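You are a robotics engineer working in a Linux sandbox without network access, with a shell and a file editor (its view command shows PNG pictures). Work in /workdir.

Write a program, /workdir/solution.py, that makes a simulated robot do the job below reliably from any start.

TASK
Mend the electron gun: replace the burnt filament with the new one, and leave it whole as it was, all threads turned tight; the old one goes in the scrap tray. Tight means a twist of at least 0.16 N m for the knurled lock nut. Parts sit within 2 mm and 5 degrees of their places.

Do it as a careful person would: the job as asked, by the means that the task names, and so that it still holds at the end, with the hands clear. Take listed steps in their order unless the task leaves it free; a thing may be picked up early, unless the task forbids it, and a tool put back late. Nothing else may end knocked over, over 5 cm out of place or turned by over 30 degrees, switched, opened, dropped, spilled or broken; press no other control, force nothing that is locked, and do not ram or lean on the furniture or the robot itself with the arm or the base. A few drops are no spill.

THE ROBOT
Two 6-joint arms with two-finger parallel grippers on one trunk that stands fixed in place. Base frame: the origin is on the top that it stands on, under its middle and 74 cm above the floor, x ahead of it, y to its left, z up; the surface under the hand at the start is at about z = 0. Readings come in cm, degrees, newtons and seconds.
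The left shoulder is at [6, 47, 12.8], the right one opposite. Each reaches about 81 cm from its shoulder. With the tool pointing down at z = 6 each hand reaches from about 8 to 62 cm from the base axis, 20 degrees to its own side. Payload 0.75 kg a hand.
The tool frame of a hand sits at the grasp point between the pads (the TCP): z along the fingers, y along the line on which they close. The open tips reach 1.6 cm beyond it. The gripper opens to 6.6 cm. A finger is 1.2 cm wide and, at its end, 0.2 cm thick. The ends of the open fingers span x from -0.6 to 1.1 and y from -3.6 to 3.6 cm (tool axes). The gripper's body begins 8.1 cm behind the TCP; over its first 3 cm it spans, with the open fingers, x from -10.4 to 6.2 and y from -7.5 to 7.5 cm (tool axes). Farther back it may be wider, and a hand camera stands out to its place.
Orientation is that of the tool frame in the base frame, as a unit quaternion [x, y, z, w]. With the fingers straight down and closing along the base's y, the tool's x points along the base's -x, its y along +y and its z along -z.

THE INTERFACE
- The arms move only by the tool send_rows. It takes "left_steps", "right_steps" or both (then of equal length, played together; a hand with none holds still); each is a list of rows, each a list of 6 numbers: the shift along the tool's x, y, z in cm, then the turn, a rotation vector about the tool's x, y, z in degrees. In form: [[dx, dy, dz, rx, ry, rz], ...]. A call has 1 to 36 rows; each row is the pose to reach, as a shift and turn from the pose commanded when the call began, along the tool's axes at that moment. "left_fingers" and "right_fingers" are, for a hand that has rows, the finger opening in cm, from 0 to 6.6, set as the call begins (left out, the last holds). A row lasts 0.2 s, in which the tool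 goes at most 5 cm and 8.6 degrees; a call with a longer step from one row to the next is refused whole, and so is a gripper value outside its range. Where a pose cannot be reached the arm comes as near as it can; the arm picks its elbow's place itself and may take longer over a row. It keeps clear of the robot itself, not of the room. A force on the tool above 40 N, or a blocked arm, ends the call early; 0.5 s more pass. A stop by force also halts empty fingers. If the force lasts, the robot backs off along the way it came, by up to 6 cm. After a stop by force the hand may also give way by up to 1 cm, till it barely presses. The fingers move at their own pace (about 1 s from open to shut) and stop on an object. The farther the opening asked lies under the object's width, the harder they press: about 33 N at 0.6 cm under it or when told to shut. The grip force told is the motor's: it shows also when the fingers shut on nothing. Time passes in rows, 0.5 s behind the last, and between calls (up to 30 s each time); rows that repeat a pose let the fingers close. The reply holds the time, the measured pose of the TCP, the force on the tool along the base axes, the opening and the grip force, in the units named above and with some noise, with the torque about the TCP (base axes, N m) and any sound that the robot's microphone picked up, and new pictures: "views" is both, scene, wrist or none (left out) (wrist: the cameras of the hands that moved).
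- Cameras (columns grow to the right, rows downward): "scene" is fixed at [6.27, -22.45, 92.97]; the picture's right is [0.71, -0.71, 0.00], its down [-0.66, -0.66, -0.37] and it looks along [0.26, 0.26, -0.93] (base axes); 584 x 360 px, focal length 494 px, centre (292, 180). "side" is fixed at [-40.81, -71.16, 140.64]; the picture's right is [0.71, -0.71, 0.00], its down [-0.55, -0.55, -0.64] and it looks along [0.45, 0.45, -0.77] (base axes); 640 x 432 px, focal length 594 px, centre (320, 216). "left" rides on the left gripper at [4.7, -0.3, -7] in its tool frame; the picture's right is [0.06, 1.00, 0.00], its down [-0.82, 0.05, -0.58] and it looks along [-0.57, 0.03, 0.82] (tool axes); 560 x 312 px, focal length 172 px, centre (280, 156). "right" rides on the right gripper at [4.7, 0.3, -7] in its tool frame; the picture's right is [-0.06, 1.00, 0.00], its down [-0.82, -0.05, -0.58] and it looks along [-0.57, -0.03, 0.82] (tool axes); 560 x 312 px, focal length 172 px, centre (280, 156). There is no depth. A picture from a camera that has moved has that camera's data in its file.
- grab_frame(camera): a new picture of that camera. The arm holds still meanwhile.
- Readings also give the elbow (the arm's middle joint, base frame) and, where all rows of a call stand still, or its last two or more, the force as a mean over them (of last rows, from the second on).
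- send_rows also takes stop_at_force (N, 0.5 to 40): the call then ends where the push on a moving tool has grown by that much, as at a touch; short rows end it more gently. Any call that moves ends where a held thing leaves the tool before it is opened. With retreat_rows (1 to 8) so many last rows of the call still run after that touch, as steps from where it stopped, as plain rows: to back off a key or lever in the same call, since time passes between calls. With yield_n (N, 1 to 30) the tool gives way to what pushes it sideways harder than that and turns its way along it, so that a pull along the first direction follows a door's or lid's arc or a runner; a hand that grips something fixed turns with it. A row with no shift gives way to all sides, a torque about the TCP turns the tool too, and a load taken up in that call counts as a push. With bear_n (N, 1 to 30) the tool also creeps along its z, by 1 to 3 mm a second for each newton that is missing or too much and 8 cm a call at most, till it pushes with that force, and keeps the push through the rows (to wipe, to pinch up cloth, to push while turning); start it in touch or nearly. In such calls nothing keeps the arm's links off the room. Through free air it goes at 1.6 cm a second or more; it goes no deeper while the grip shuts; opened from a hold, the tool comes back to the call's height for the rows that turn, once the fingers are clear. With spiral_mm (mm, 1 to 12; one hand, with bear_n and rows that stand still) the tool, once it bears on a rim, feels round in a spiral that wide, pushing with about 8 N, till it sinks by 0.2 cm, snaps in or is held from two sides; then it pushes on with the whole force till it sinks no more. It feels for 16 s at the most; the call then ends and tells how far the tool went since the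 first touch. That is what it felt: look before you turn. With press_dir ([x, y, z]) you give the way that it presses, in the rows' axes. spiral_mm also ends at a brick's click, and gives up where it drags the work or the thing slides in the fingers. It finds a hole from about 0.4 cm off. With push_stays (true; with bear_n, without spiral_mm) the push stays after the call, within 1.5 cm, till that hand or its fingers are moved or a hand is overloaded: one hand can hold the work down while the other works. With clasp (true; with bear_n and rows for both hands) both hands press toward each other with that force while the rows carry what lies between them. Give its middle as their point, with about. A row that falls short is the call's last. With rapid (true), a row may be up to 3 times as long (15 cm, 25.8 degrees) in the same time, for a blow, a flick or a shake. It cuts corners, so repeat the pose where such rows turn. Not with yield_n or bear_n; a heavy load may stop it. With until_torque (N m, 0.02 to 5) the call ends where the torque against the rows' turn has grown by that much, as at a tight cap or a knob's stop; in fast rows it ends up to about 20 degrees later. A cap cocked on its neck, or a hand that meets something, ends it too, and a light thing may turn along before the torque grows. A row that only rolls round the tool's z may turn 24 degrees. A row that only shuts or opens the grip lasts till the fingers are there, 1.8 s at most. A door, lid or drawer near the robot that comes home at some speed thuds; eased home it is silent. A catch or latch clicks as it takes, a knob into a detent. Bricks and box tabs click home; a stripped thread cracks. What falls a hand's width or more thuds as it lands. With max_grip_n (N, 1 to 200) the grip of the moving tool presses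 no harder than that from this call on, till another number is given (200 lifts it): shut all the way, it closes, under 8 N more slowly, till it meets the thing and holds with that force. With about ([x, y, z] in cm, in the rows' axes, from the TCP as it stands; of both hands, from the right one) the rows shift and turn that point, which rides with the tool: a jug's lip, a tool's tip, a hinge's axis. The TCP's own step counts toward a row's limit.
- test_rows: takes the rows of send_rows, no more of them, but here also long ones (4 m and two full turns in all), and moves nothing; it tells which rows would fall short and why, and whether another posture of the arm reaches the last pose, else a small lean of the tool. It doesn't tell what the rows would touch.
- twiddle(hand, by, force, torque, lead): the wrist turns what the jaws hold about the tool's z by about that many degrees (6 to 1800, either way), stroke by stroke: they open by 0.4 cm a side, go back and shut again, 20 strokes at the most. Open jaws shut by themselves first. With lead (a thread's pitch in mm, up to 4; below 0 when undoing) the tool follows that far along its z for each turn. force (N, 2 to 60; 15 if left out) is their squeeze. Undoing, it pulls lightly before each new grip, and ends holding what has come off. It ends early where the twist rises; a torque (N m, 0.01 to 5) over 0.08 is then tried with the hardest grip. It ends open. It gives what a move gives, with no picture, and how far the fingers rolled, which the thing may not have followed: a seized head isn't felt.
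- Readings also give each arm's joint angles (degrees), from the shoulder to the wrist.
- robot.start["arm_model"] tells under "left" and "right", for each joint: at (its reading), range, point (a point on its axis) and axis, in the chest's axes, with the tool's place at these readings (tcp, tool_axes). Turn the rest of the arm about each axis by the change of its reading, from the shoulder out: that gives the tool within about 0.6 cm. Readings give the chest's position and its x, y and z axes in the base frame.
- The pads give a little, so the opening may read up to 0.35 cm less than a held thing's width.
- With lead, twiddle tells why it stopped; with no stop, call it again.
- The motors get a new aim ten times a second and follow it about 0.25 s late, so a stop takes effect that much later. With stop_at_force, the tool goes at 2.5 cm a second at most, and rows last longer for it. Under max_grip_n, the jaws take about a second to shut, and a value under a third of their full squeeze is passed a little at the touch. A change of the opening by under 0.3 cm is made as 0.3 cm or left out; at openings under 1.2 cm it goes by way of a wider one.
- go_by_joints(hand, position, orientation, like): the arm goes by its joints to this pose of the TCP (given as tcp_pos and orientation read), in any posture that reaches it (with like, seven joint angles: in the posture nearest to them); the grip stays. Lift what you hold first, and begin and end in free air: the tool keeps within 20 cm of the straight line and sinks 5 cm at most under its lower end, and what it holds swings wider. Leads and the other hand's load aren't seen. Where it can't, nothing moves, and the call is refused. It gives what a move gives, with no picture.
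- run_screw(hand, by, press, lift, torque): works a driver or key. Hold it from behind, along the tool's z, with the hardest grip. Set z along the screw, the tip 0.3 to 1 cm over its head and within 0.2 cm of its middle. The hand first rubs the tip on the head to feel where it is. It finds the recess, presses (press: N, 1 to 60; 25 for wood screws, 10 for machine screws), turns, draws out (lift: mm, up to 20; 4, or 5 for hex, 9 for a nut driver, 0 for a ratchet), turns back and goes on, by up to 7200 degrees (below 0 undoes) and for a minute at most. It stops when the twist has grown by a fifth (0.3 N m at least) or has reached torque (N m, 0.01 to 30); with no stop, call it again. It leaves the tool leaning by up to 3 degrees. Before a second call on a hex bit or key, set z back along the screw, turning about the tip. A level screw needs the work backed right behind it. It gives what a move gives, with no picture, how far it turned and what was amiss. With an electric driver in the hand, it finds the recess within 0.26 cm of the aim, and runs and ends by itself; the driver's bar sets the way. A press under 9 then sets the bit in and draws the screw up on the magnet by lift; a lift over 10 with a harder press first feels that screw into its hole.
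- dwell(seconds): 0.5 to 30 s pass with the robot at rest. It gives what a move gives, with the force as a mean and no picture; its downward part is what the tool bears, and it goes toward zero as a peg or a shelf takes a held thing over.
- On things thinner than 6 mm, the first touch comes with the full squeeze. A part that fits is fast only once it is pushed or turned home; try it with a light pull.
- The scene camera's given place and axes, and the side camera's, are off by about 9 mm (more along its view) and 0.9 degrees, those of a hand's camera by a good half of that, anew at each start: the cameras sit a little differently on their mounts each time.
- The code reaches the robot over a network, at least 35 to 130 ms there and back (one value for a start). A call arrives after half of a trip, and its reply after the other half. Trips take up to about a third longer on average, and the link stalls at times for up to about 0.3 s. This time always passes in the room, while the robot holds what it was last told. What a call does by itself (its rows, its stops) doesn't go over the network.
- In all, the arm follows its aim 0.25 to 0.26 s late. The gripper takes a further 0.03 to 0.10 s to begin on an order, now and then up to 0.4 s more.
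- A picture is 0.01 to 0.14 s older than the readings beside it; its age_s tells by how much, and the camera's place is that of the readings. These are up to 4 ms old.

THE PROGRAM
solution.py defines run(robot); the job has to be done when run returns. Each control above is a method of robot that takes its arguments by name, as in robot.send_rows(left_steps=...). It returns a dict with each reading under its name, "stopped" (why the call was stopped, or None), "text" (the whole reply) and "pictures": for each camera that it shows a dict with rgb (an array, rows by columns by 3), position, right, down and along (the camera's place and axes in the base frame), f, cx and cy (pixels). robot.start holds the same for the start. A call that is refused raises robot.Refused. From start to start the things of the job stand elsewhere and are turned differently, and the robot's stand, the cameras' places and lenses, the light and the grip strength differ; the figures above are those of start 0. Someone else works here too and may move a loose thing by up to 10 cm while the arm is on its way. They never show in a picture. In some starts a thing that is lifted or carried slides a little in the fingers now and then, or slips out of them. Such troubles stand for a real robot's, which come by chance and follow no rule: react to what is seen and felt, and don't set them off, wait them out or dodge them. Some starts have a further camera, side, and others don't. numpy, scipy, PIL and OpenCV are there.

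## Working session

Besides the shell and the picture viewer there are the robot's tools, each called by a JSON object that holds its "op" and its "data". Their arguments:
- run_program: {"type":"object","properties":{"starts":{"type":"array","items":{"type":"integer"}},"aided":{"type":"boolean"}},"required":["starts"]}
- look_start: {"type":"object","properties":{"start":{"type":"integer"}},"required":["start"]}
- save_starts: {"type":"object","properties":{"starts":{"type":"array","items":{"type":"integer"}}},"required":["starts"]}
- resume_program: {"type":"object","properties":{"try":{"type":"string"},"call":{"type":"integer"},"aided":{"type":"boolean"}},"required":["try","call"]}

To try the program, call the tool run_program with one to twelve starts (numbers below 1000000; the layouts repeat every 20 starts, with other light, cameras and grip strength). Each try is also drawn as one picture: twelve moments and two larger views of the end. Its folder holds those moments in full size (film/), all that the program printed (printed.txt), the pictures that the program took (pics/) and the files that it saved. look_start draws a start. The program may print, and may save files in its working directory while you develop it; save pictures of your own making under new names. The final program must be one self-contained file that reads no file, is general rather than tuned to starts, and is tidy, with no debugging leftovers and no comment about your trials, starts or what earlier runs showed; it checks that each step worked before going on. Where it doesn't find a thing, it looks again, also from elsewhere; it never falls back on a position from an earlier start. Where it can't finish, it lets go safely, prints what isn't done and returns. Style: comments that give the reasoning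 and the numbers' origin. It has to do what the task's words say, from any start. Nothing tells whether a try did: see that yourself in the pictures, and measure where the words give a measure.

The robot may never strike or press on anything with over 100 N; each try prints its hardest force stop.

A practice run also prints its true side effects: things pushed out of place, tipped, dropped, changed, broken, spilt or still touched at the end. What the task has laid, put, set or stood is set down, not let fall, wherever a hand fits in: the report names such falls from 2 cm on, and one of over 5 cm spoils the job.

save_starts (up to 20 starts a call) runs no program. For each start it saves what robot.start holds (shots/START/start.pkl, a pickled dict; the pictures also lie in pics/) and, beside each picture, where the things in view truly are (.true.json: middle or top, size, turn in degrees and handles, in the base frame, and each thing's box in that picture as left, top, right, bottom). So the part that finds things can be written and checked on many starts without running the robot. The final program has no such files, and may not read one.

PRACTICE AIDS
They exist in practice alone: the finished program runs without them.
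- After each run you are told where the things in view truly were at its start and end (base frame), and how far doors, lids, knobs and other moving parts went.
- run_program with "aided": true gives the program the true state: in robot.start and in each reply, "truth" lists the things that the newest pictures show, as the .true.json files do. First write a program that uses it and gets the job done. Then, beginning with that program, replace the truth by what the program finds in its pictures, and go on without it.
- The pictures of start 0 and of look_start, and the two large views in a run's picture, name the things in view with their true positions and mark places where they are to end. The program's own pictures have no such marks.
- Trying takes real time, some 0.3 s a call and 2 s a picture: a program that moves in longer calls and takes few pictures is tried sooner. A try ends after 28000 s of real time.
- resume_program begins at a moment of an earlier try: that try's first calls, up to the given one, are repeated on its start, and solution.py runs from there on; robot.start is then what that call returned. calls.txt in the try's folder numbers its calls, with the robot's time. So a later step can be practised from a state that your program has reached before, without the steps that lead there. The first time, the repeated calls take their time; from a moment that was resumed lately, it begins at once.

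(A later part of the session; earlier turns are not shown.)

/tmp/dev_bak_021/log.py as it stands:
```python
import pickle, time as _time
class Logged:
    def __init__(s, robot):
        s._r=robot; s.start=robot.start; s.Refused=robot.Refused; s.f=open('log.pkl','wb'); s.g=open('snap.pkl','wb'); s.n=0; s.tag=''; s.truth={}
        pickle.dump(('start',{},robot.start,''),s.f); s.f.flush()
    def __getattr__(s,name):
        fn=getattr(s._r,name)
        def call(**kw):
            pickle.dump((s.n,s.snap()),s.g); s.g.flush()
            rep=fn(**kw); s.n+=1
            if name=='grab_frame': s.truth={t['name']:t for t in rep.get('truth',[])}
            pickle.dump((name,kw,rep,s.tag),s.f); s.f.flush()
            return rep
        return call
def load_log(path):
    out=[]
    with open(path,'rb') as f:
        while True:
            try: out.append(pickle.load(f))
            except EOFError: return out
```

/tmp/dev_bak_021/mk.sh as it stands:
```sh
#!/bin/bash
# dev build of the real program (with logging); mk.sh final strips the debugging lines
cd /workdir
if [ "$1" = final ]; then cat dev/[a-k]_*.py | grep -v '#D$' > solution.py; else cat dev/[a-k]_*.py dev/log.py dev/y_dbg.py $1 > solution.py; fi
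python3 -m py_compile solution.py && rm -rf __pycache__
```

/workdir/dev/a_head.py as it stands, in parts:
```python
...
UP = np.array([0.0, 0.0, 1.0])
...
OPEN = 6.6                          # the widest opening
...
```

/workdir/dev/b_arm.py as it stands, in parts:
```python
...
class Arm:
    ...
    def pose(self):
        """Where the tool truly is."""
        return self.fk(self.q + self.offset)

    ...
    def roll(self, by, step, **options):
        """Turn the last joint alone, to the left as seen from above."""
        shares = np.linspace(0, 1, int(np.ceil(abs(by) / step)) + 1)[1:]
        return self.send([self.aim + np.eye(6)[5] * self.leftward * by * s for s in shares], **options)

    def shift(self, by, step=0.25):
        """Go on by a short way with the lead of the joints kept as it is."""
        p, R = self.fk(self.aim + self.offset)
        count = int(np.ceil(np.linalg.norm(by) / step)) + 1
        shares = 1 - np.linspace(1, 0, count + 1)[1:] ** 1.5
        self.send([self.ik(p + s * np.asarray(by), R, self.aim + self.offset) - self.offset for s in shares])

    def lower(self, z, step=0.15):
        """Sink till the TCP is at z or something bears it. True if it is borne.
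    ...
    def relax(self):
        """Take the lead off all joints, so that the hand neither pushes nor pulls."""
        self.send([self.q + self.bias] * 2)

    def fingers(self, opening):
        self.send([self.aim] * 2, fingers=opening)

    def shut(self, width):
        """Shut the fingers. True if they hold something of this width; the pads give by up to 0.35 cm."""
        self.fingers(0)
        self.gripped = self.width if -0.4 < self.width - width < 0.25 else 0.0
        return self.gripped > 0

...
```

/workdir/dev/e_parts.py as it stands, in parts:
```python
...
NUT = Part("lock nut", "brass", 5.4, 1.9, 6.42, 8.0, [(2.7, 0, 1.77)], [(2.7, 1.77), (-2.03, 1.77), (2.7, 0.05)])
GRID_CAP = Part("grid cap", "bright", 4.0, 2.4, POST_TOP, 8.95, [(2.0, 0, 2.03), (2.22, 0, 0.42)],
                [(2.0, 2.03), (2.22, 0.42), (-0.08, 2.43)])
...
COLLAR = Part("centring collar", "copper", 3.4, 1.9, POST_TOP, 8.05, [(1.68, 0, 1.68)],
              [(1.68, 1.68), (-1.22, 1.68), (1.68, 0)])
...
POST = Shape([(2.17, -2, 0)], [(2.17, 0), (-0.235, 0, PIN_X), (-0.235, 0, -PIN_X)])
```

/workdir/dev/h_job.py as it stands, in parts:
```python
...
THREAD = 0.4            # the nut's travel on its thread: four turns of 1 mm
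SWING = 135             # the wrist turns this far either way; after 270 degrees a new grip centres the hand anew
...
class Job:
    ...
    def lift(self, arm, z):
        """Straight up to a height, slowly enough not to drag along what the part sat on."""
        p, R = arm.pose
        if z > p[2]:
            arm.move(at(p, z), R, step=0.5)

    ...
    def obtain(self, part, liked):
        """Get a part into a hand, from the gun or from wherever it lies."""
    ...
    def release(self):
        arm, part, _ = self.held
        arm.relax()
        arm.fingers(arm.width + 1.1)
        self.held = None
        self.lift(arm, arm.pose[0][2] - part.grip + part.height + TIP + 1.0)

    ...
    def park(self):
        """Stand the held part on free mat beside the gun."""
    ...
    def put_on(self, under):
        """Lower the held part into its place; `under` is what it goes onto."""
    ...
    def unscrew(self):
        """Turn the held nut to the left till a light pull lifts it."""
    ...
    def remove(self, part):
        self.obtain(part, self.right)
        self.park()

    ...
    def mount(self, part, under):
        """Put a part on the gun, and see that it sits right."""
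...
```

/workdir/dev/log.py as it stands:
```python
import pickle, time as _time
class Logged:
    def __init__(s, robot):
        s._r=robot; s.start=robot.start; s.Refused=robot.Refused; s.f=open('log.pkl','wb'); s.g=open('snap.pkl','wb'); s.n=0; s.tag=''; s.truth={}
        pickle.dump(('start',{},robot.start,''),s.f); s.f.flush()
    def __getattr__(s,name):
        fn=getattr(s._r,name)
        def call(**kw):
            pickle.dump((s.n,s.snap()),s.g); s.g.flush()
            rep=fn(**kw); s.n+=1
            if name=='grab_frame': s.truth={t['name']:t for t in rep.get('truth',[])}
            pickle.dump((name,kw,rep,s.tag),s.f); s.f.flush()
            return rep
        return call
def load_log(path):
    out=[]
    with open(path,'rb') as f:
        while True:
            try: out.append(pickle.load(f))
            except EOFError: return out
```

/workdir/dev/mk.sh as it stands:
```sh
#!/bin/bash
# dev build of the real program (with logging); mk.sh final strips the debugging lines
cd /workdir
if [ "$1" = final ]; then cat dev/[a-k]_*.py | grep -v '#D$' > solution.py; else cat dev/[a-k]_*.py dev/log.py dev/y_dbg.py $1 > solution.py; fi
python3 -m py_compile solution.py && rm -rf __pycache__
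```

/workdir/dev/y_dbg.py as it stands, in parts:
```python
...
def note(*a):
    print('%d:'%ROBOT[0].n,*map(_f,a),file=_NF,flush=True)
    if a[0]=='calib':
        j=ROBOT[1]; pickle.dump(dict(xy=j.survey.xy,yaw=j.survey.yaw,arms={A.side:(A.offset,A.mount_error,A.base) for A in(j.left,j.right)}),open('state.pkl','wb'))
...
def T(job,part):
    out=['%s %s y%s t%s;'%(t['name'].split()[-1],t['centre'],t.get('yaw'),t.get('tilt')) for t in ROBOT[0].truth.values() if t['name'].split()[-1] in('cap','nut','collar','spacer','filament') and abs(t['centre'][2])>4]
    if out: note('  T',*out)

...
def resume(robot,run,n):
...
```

```bash
cd /workdir && grep -n "unscrew\|park\|== " runs/022_start1/notes.txt | sed -n 1,16p | cut -c1-100; cat > /tmp/xt.py <<'E'
def tools(robot,j,arm):
    def nut():
        r=robot.grab_frame(camera=arm.side); return [(t['centre'][2],t['yaw'],t.get('tilt')) for t in r['truth'] if t['name']=='knurled lock nut'][0]
    def regrip(w):
        arm.fingers(OPEN)
        low = NUT.seat + THREAD / 2 + NUT.grip - arm.pose[0][2]
        if abs(low) > 0.3: arm.shift(UP * 0.7 * low)
        arm.roll(w - arm.wound, 20); arm.shut(NUT.width)
    def spin(total,step=12,**o):
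        done=0; s=np.sign(total)
        while abs(total)-done>2:
            if s*arm.wound>SWING-5: regrip(-s*SWING)
            b=arm.wound; ok=arm.roll(s*min(abs(total)-done,SWING-s*b,step*35),step,**o); done+=abs(arm.wound-b)
            if not ok: return done,True
        return done,False
    def down(more=180):
        arm.relax(); t0=nut(); a=spin(-1380)[0]; b,stop=spin(-more,3,until_torque=0.18)
        note('DOWN',t0,a+b,stop,nut()); T(j,NUT)
    return nut,regrip,spin,down
E
```

```text
1:0: == measure the gun's place
6:94: == take off the dust cap
11:111: park [21.54 -13.59] 1.00 0.00
13:128: == take off the lock nut
17:147: unscrew 0 [0.27 0.03 8.29] 0.01
19:153: unscrew 1 [0.32 0.05 8.30] 0.00
21:159: unscrew 2 [0.19 -0.00 8.36] 0.01
23:165: unscrew 3 [0.32 0.03 8.41] 0.01
25:171: unscrew 4 [0.27 0.03 8.42] 0.01
27:177: unscrew 5 [0.26 0.05 8.44] 0.03
29:183: unscrew 6 [0.24 0.02 8.48] 0.31
32:187: park [29.04 -15.09] 1.00 0.00
34:204: == take off the grid cap
39:221: park [14.04 -13.59] 1.00 0.00
41:238: == take off the centring collar
46:258: park [21.54 -21.09] 1.00 0.00
```

```bash
cd /workdir && cat /tmp/xt.py > /tmp/x3.py && cat >> /tmp/x3.py <<'E'
def run(robot):
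    robot=Logged(robot); j=resume(robot,'022_start1',184); arm=j.right; nut,regrip,spin,down=tools(robot,j,arm)
    j.room.stack.pop(NUT,None); j.lift(arm,13)
    j.put_on(GRID_CAP); down()
    j.unscrew(); j.lift(arm,13); j.room.stack.pop(NUT); j.park()
    j.remove(GRID_CAP)
    j.obtain(NUT,arm); j.put_on(POST); down(560)
    j.release()
E
dev/mk.sh /tmp/x3.py
```

```text
(no output)
```

{"op": "resume_program", "data": {"try": "022_start1", "call": 184, "aided": true}}

```text
start 1: the program ran to its end; ended at 829 s after 240 calls; force stops 0; side effects: none; picture: runs/024_start1/film.png
truly, at the start (base frame, cm): new filament middle [32.3, -2.4, 1.5], turned -5.0 degrees; dust cap middle [23.0, -0.5, 9.3], turned -90.0 degrees; knurled lock nut middle [23.0, -0.5, 7.3], turned -90.0 degrees; scrap top [36.0, 22.6, 0.4], turned -84.0 degrees; leaflet middle [53.5, -10.6, 13.3], turned -84.0 degrees; filament holder middle [23.1, 17.3, 0.8], turned -82.0 degrees; scrap tray middle [36.0, 22.6, 1.3], turned -84.0 degrees
truly, at the end (base frame, cm): new filament middle [32.3, -2.4, 1.5], turned -5.0 degrees; centring collar middle [23.0, -0.6, 8.0], turned -88.0 degrees; copper spacer middle [23.0, -0.6, 8.7], turned -88.0 degrees; grid cap middle [14.4, -13.4, 1.2], turned -86.0 degrees; dust cap middle [19.2, -21.4, 1.1], turned -90.0 degrees; knurled lock nut middle [23.0, -0.5, 7.3], turned 160.0 degrees; burnt filament middle [23.0, -0.5, 7.9], turned -90.0 degrees; scrap top [36.0, 22.6, 0.4], turned -84.0 degrees; filament holder middle [23.1, 17.3, 0.8], turned -82.0 degrees; scrap tray middle [36.0, 22.6, 1.3], turned -84.0 degrees; leaflet middle [53.5, -10.6, 13.3], turned -84.0 degrees; curing box door middle [45.7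, 73.9, 25.2], turned to 0.0 degrees (shut 0.0, open 110.0); curing box middle [35.1, 77.0, 24.5], turned 90.0 degrees
truly, parts that move: curing box door turns from 0 (shut) to 110 (open) degrees: 0 at the start, 0 to 0 on the way, 0 at the end
```

```bash
cd /workdir && grep "DOWN\| T \|unscrew\|lowered" runs/024_start1/notes.txt | cut -c1-260
```

```text
218: lowered lock nut off [0.00 0.00] miss [0.02 0.01] 5 True [-0.06 0.15 -0.04] yaw 0
247: DOWN (7.7, 156.0, 0) 1452.50 True (7.3, 147.0, 0)
247:   T cap [23.0, -0.5, 8.5] y-87.0 t0; nut [23.0, -0.5, 7.3] y147.0 t0;
251: unscrew 0 [-0.02 -0.06 8.68] 0.00
257: unscrew 1 [0.13 0.02 8.72] 0.00
263: unscrew 2 [0.10 0.00 8.77] -0.00
269: unscrew 3 [0.11 -0.00 8.81] 0.00
275: unscrew 4 [0.09 -0.03 8.85] 0.01
282: unscrew 5 [0.10 -0.01 8.69] 0.00
288: unscrew 6 [0.18 0.01 8.69] 0.41
391: lowered lock nut off [0.00 0.00] miss [-0.01 0.03] 2 True [0.01 0.07 -0.08] yaw -0
421: DOWN (7.7, 166.0, 0) 1440.30 True (7.3, 160.0, 0)
421:   T collar [23.0, -0.6, 8.0] y-88.0 t0; spacer [23.0, -0.6, 8.7] y-88.0 t0; nut [23.0, -0.5, 7.3] y160.0 t0; filament [23.0, -0.5, 7.9] y-90.0 t0;
```

```bash
cd /workdir
python3 - <<'E'
import sys,collections; sys.path.insert(0,'dev')
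from log import *
L=load_log('runs/022_start1/log.pkl'); c=collections.Counter(k for n,kw,rep,t in L[1:] for k in rep); print(c)
E
cat /tmp/xt.py > /tmp/x4.py && cat >> /tmp/x4.py <<'E'
def run(robot):
    robot=Logged(robot); j=resume(robot,'022_start1',502); arm=j.right; nut,regrip,spin,down=tools(robot,j,arm)
    def cycle(under):
        j.obtain(NUT,arm); j.put_on(under); down()
        j.unscrew(); j.lift(arm,13); j.room.stack.pop(NUT); j.park()
    j.remove(GRID_CAP); cycle(POST)
    j.mount(GRID_CAP,COLLAR); cycle(GRID_CAP)
    j.remove(GRID_CAP); j.remove(COLLAR); cycle(POST)
E
dev/mk.sh /tmp/x4.py
```

```text
Counter({'stopped': 702, 'text': 702, 'truth': 702, 'pictures': 702, 't': 591, 'left_tcp_pos': 591, 'left_orientation': 591, 'left_force': 591, 'left_ft_torque': 591, 'left_width': 591, 'left_grip_force': 591, 'left_joint angles': 591, 'left_elbow': 591, 'right_tcp_pos': 591, 'right_orientation': 591, 'right_force': 591, 'right_ft_torque': 591, 'right_width': 591, 'right_grip_force': 591, 'right_joint angles': 591, 'right_elbow': 591, 'chest position': 591, 'chest axes': 591, "right joints allow a turn about the tool's z of": 524, 'taken': 111, "left joints allow a turn about the tool's z of": 67, 'left_mean force': 48, 'right_mean force': 48, 'stopped in row 10 (right hand)': 1})
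```

{"op": "resume_program", "data": {"try": "022_start1", "call": 502, "aided": true}}

```text
start 1: the program ran to its end; ended at 2123 s after 613 calls; force stops 0; side effects: none; picture: runs/025_start1/film.png
truly, at the start (base frame, cm): new filament middle [32.3, -2.4, 1.5], turned -5.0 degrees; dust cap middle [23.0, -0.5, 9.3], turned -90.0 degrees; knurled lock nut middle [23.0, -0.5, 7.3], turned -90.0 degrees; scrap top [36.0, 22.6, 0.4], turned -84.0 degrees; leaflet middle [53.5, -10.6, 13.3], turned -84.0 degrees; filament holder middle [23.1, 17.3, 0.8], turned -82.0 degrees; scrap tray middle [36.0, 22.6, 1.3], turned -84.0 degrees
truly, at the end (base frame, cm): new filament middle [23.0, -0.5, 7.9], turned -90.0 degrees; centring collar middle [21.8, -20.5, 0.8], turned -85.0 degrees; copper spacer middle [21.8, -20.4, 1.4], turned -85.0 degrees; grid cap middle [14.5, -13.4, 1.2], turned -84.0 degrees; dust cap middle [21.8, -13.3, 1.1], turned -91.0 degrees; knurled lock nut middle [28.9, -14.4, 0.9], turned -104.0 degrees; burnt filament middle [35.9, 22.0, 1.9], turned -87.0 degrees; scrap top [36.0, 22.6, 0.4], turned -84.0 degrees; leaflet middle [53.5, -10.6, 13.3], turned -84.0 degrees; filament holder middle [23.1, 17.3, 0.8], turned -82.0 degrees; scrap tray middle [36.0, 22.6, 1.3], turned -84.0 degrees; curing box door middle [45.7, 73.9, 25.2], turned to 0.0 degrees (shut 0.0, open 110.0); curing box middle [35.1, 77.0, 24.5], turned 90.0 degrees
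truly, parts that move: curing box door turns from 0 (shut) to 110 (open) degrees: 0 at the start, 0 to 0 on the way, 0 at the end
```

```bash
cd /workdir && grep "DOWN\| T \|lowered" runs/025_start1/notes.txt | cut -c1-260
```

```text
588: lowered lock nut off [0.00 0.00] miss [-0.03 -0.01] 4 True [-0.05 -0.02 -0.11] yaw 0
617: DOWN (7.7, 157.0, 0) 1432.90 True (7.3, 167.0, 0)
617:   T filament [23.0, -0.5, 7.9] y-90.0 t0; collar [23.0, -0.6, 8.0] y-87.0 t0; spacer [22.9, -0.7, 8.7] y-87.0 t0; nut [23.0, -0.5, 7.3] y167.0 t0;
725: lowered grid cap off [0.00 0.00] miss [0.03 0.01] 4 True [-0.02 0.05 -0.01] yaw 0
732:   T filament [23.0, -0.5, 7.9] y-90.0 t0; collar [23.0, -0.5, 8.0] y-87.0 t0; spacer [23.0, -0.5, 8.7] y-88.0 t0; cap [23.0, -0.5, 8.5] y-87.0 t0;
786: lowered lock nut off [0.00 0.00] miss [0.03 -0.04] 8 True [0.02 0.02 -0.08] yaw -0
817: DOWN (7.8, 164.0, 0) 1559.20 False (7.3, 40.0, 0)
817:   T filament [23.0, -0.5, 7.9] y-90.0 t0; collar [23.0, -0.6, 8.0] y-87.0 t0; spacer [23.0, -0.6, 8.7] y-87.0 t0; cap [23.0, -0.6, 8.5] y-86.0 t0; nut [23.0, -0.5, 7.3] y40.0 t0;
994: lowered lock nut off [0.00 0.00] miss [0.13 -0.01] 8 True [0.21 -0.13 0.32] yaw -0
1022: lowered lock nut off [-0.03 0.00] miss [0.00 -0.01] 2 True [0.03 -0.03 -0.05] yaw -0
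1053: DOWN (7.7, -106.0, 0) 1439.70 True (7.3, -112.0, 0)
1053:   T filament [23.0, -0.5, 7.9] y-90.0 t0; nut [23.0, -0.5, 7.3] y-112.0 t0;
```

```bash
cd /workdir; ls dev; wc -l dev/*.py; cat dev/mk.sh; ls runs | tail -30
```

```text
a_head.py
b_arm.py
build.sh
c_view.py
d_shape.py
e_parts.py
f_calib.py
g_room.py
h_job.py
holdcheck.py
k_run.py
log.py
mk.sh
mont.py
old
replay.py
tags.py
trace.py
x_dev.py
y_dbg.py
   53 dev/a_head.py
  254 dev/b_arm.py
  134 dev/c_view.py
  158 dev/d_shape.py
   41 dev/e_parts.py
  119 dev/f_calib.py
  113 dev/g_room.py
  565 dev/h_job.py
   26 dev/holdcheck.py
   22 dev/k_run.py
   20 dev/log.py
   27 dev/mont.py
   30 dev/replay.py
    7 dev/tags.py
   13 dev/trace.py
   50 dev/x_dev.py
   54 dev/y_dbg.py
 1686 total
#!/bin/bash
# dev build of the real program (with logging); mk.sh final strips the debugging lines
cd /workdir
if [ "$1" = final ]; then cat dev/[a-k]_*.py | grep -v '#D$' > solution.py; else cat dev/[a-k]_*.py dev/log.py dev/y_dbg.py $1 > solution.py; fi
python3 -m py_compile solution.py && rm -rf __pycache__
009_start0
010_start0
011_start0
012_start0
013_start0
014_start0
015_start0
016_start0
017_start0
017_start1
018_start1
018_start2
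018_start3
018_start6
019_start1
020_start1
021_start1
022_start0
022_start1
022_start2
022_start3
022_start4
022_start5
022_start6
022_start7
022_start8
022_start9
023_start1
024_start1
025_start1
```

```bash
cd /workdir/dev; cat a_head.py b_arm.py
```

```text
import itertools

import cv2
import numpy as np
from scipy import ndimage
from scipy.optimize import least_squares
from scipy.spatial.transform import Rotation

UP = np.array([0.0, 0.0, 1.0])
DOWN = np.diag([-1.0, 1.0, -1.0])   # tool axes with the fingers down, closing along y
TIP = 1.6                           # the fingertips reach this far beyond the TCP
OPEN = 6.6                          # the widest opening


class Trouble(Exception):
    """A step did not work."""


class Dropped(Trouble):
    """The held part left the fingers."""


def turn(rotvec):
    """Rotation matrix of a rotation vector in degrees."""
    return cv2.Rodrigues(np.radians(np.asarray(rotvec, float)))[0]


def angles(matrix):
    """Rotation vector, in degrees, of a rotation matrix."""
    return Rotation.from_matrix(matrix).as_rotvec(degrees=True)


def upright(yaw):
    """Tool axes with the fingers down and the hand camera looking towards `yaw`."""
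    return turn(UP * yaw) @ DOWN


def heading(R):
    """The yaw of tool axes, as `upright` takes it."""
    return np.degrees(np.arctan2(-R[0, 1], R[1, 1]))


def unit(v):
    return v / np.linalg.norm(v, axis=-1, keepdims=True)


def wrap(angle, period=360.0):
    return (angle + period / 2) % period - period / 2


def at(xy, z):
    return np.array([xy[0], xy[1], z], float)


# ------------------------------------------------------------------ the arms

class Arm:
    """One arm, steered in joint space so that friction and offsets can be made up for."""

    JOINTS = [0, 1, 3, 4, 5, 6]     # the third of the seven readings is a dummy
    # A joint trails its aim by this many degrees while it slides (friction over stiffness).
    SLACK = np.array([0.23, 0.58, 0.42, 0.15, 0.12, 0.25])
    # The joints' travel in an approach: well over their slack, and nearly straight down.
    STROKE = np.array([0.8, 1.2, 1.4, 0.8, -2.6, 1.2])

    def __init__(self, robot, side):
        self.robot, self.side = robot, side
        self.sign = 1 if side == "right" else -1
        model = robot.start["arm_model"][side]
        chest = at((0, 0), robot.start["chest position"][2])
        self.zero = np.array(model["at"])[self.JOINTS]
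        self.limits = np.array(model["range"])[self.JOINTS]
        self.axes = unit(np.array(model["axis"])[self.JOINTS])
        self.points = np.array(model["point"])[self.JOINTS] + chest
        self.home = np.array(model["tcp"]) + chest, Rotation.from_matrix(np.array(model["tool_axes"]).T).as_matrix()
        self.leftward = -np.sign(self.axes[5] @ self.home[1][:, 2])     # the last joint's sense, from above
        self.gripped = 0.0                      # the opening at which the fingers took what they hold
        self.offset = np.zeros(6)               # true joint angle minus its reading
        self.base = np.zeros(3)                 # how far the shoulder is from where it is told
        self.take(robot.start)
        self.aim = self.q.copy()                # the commanded pose, as joint angles
        self.bias = np.zeros(6)                 # aim minus angle at which a joint feels no pull
        self.trim = np.zeros(6)                 # what the last approaches fell short by
        picture = robot.start["pictures"][side]
        p, R = self.home
        self.mount = R.T @ (picture["position"] - p), R.T @ camera_axes(picture)
        self.mount_error = np.zeros(6)          # the camera's shift and turn, in tool axes

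    def fk(self, q, jacobian=False):
        R, t, lines = np.eye(3), self.base, []
        for axis, point, angle in zip(self.axes, self.points, q - self.zero):
            lines.append((R @ axis, R @ point + t))
            step = turn(axis * angle)
            t = t + R @ (point - step @ point)
            R = R @ step
        p = R @ self.home[0] + t
        if not jacobian:
            return p, R @ self.home[1]
        axes, points = np.array(lines).transpose(1, 0, 2)
        return p, R @ self.home[1], np.vstack([np.radians(np.cross(axes, p - points)).T, axes.T])

    def ik(self, p, R, q):
        """Joint angles near q that give the pose, or None."""
        q = np.array(q, float)
        for _ in range(40):
            here, axes, J = self.fk(q, True)
            miss = np.r_[p - here, angles(R @ axes.T)]
            if np.abs(miss).max() < 1e-3:
                return q
            step = np.linalg.solve(J.T @ J + 1e-6 * np.eye(6), J.T @ miss)
            q += step / max(1.0, np.abs(step).max() / 15)
        return None

    def take(self, reply):
        """Keep a reply's readings. The TCP is told more finely than the joints, so it sets q."""
        self.reply = reply
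        q = np.array(reply[self.side + "_joint angles"])[self.JOINTS]
        p, R, J = self.fk(q, True)
        self.q = q + np.linalg.solve(J[:3].T @ J[:3] + 0.1 * np.eye(6),
                                     J[:3].T @ (self.base + reply[self.side + "_tcp_pos"] - p))
        self.force = np.array(reply.get(self.side + "_mean force", reply[self.side + "_force"]))
        self.torque = np.array(reply[self.side + "_ft_torque"])
        self.width = reply[self.side + "_width"]

    @property
    def pose(self):
        """Where the tool truly is."""
        return self.fk(self.q + self.offset)

    @property
    def wound(self):
        """How far the wrist is turned to the left, as seen from above."""
        return self.leftward * self.q[5]

    def solve(self, p, R, seed=None):
        """Joint readings at which the tool truly has this pose, or None if out of reach."""
        q = self.ik(p, R, (self.q if seed is None else seed) + self.offset)
        if q is None:
            return None
        q = q - self.offset
        q[5] = wrap(q[5])
        # Below 22 degrees the elbow is nearly stretched and the rows start to fall short.
        if q[2] < 22 or (q < self.limits[:, 0] + 3).any() or (q > self.limits[:, 1] - 3).any():
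            return None
        return q

    def send(self, aims, fingers=None, **options):
        """Play commanded joint angles as rows. False if a stop that the options ask for ended them."""
        for first in range(0, len(aims), 36):
            p0, R0 = self.fk(self.aim)
            batch = aims[first:first + 36]
            rows = [np.r_[R0.T @ (p - p0), angles(R0.T @ R)].tolist() for p, R in map(self.fk, batch)]
            call = {self.side + "_steps": rows, **options}
            if fingers is not None and first == 0:
                call[self.side + "_fingers"], self.gripped = float(min(fingers, OPEN)), 0.0
            try:
                self.take(self.robot.send_rows(**call))
            except self.robot.Refused as refusal:
                raise Trouble(f"a move of the {self.side} arm was refused: {refusal}") from None
            self.aim = np.array(batch[-1])
            why = self.reply["stopped"] or ("out of reach" if "out of reach" in self.reply["text"] else "")
            if why:
                # After a stop the robot takes the measured pose as the commanded one.
                self.aim, self.bias, self.trim = self.q.copy(), np.zeros(6), np.zeros(6)
            if "left the tool" in why or self.width < self.gripped - 0.6:
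                self.gripped = 0.0
                raise Dropped(f"the part left the {self.side} hand")
            if why and not options:
                raise Trouble(f"the {self.side} arm was stopped: {why}")
            if why:
                return False
        return True

    def track(self, path, fingers=None):
        """Lead the joints along a path: each aim runs ahead by the slack of the way it moves."""
        start, lead, aims = self.q, self.aim - self.q, []
        way = np.zeros(6)
        for k, q in enumerate(path):
            ahead = path[min(k + 2, len(path) - 1)] - (path[k - 1] if k else start)
            way = np.where(np.abs(ahead) > 0.05, np.sign(ahead), way)
            new = self.bias + way * self.SLACK
            if k == 0 and np.abs(new - lead).max() > 0.5:
                aims.append(start + lead + 0.8 * (new - lead))      # take up the slack first
            aims.append(q + new)
        self.send(aims + aims[-1:], fingers)
        slid = np.abs(path[-1] - path[max(0, len(path) - 5)]) > 0.4
        self.bias += slid * 0.5 * np.clip(path[-1] - self.q, -0.5, 0.5)

    def line(self, p, R, step=2.5):
        """Joint path of a straight move that eases out, which makes its end repeatable."""
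        goal, (p0, R0) = self.solve(p, R), self.pose
        if goal is None:
            raise Trouble(f"the {self.side} arm cannot reach {np.round(p, 1)}")
        # The roll is counted on the last joint, so that it goes the way that has room.
        roll = goal[5] - self.q[5]
        unrolled = self.fk(np.r_[goal[:5], self.q[5]] + self.offset)[1]
        swing = angles(unrolled @ R0.T)
        length = max(np.linalg.norm(p - p0) / step, (np.linalg.norm(swing) + abs(roll)) / 7)
        speeds = [0.5] + [1.0] * int(np.ceil(length - 2)) + [0.75, 0.5, 0.25, 0.08]
        path, q = [], self.q
        for share in np.cumsum(speeds) / np.sum(speeds):
            q = self.ik(p0 + share * (p - p0), turn(swing * share) @ R0, q + self.offset)
            if q is None or q[2] < 16:
                raise Trouble(f"the {self.side} arm cannot go straight to {np.round(p, 1)}")
            q = q - self.offset
            path.append(q + [0, 0, 0, 0, 0, share * roll])
        return path

    def move(self, p, R=None, step=2.5, fingers=None):
        self.track(self.line(np.asarray(p, float), self.pose[1] if R is None else R, step), fingers)

    def sinking(self):
        """The turn of the shoulder alone that sinks the tool by 1 cm (and tips it by about a degree)."""
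        return -np.eye(6)[1] / self.fk(self.q, True)[2][2, 1]

    def approach(self, p, R, above=0.0, within=0.04, tries=8):
        """Come to rest where the shoulder alone can sink the tool by `above` cm onto a pose.

        Small steps make the joints stick and slip by a millimetre, but the same eased stroke,
        in which every joint slides, ends alike to 0.3 mm. It starts about 2 cm higher, and is
        repeated with the miss taken off until that is small enough.
        """
        goal = self.solve(p, R)
        if goal is None:
            raise Trouble(f"the {self.side} arm cannot reach {np.round(p, 1)}")
        start = goal - above * self.sinking()
        slack = self.SLACK * np.sign(self.STROKE)
        for attempt in range(tries):
            back = self.line(*self.fk(start - self.STROKE + self.offset))
            aims = [q + self.bias - slack * min(1, (k + 1) / 2) for k, q in enumerate(back)]
            aims += [start - self.STROKE * s ** 2 + self.bias + slack + self.trim
                     for s in np.r_[np.linspace(1, 0, 10), 0]]
            self.send(aims)
            self.trim += (0.8 if attempt == 0 else 0.5) * np.clip(start - self.q, -0.7, 0.7)
            miss = self.landing(p[2]) - p
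            if np.linalg.norm(miss) < within and abs(self.q[1] - start[1]) < 0.3:
                break
        self.tries = attempt + 1  #D
        return miss

    def landing(self, z):
        """Where the shoulder alone would bring the TCP at the height z."""
        return self.fk(self.q + self.offset + self.sinking() * (self.pose[0][2] - z))[0]

    def roll(self, by, step, **options):
        """Turn the last joint alone, to the left as seen from above."""
        shares = np.linspace(0, 1, int(np.ceil(abs(by) / step)) + 1)[1:]
        return self.send([self.aim + np.eye(6)[5] * self.leftward * by * s for s in shares], **options)

    def shift(self, by, step=0.25):
        """Go on by a short way with the lead of the joints kept as it is."""
        p, R = self.fk(self.aim + self.offset)
        count = int(np.ceil(np.linalg.norm(by) / step)) + 1
        shares = 1 - np.linspace(1, 0, count + 1)[1:] ** 1.5
        self.send([self.ik(p + s * np.asarray(by), R, self.aim + self.offset) - self.offset for s in shares])

    def lower(self, z, step=0.15):
        """Sink till the TCP is at z or something bears it. True if it is borne.

        Only the shoulder moves; friction holds the other joints, so the tool doesn't jitter
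        sideways. In free air it sticks and slips. It is borne once it lags 3 mm (6 N) more than
        it did before any slip.
        """
        start, down, sent, lag, free = self.pose[0][2], self.sinking(), 0.0, 0.0, []
        aim = np.where(down != 0, self.aim, self.q + self.bias)
        self.send([aim] * 2)
        self.log = []  #D
        while self.pose[0][2] > z + 0.03:
            height, sent = self.pose[0][2], sent + step
            self.send([aim + down * (sent - step * share) for share in (0.4, 0, 0)])
            if height - self.pose[0][2] > 0.1:
                free.append(lag)
            lag = sent - (start - self.pose[0][2])
            self.log.append((self.pose[0][2], lag, self.force[2]))  #D
            if lag > 0.3 + min(max(free) if len(free) > 1 else 0.25, 0.35):
                return True
        return False

    def tug(self):
        """Pull upward, lightly and then, if it gives, a little farther. True if the held thing comes along."""
        (p, R), start, aim = self.pose, self.q, self.aim
        way = self.ik(p + UP, R, start + self.offset) - self.offset - start
        lead = self.bias + np.sign(way) * self.SLACK * (np.abs(way) > 0.2)
        for low, high, least in ((0, 0.25, 0.05), (0.4, 0.7, 0.3)):
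            self.send([start + lead + way * by for by in (low, (low + high) / 2, high, high)])
            self.log = self.pose[0][2] - p[2]  #D
            if self.pose[0][2] - p[2] < least:
                self.send([aim] * 2)
                return False
        return True

    def relax(self):
        """Take the lead off all joints, so that the hand neither pushes nor pulls."""
        self.send([self.q + self.bias] * 2)

    def fingers(self, opening):
        self.send([self.aim] * 2, fingers=opening)

    def shut(self, width):
        """Shut the fingers. True if they hold something of this width; the pads give by up to 0.35 cm."""
        self.fingers(0)
        self.gripped = self.width if -0.4 < self.width - width < 0.25 else 0.0
        return self.gripped > 0

    def look(self):
        return HandView(self.robot.grab_frame(camera=self.side)["pictures"][self.side], self)
```

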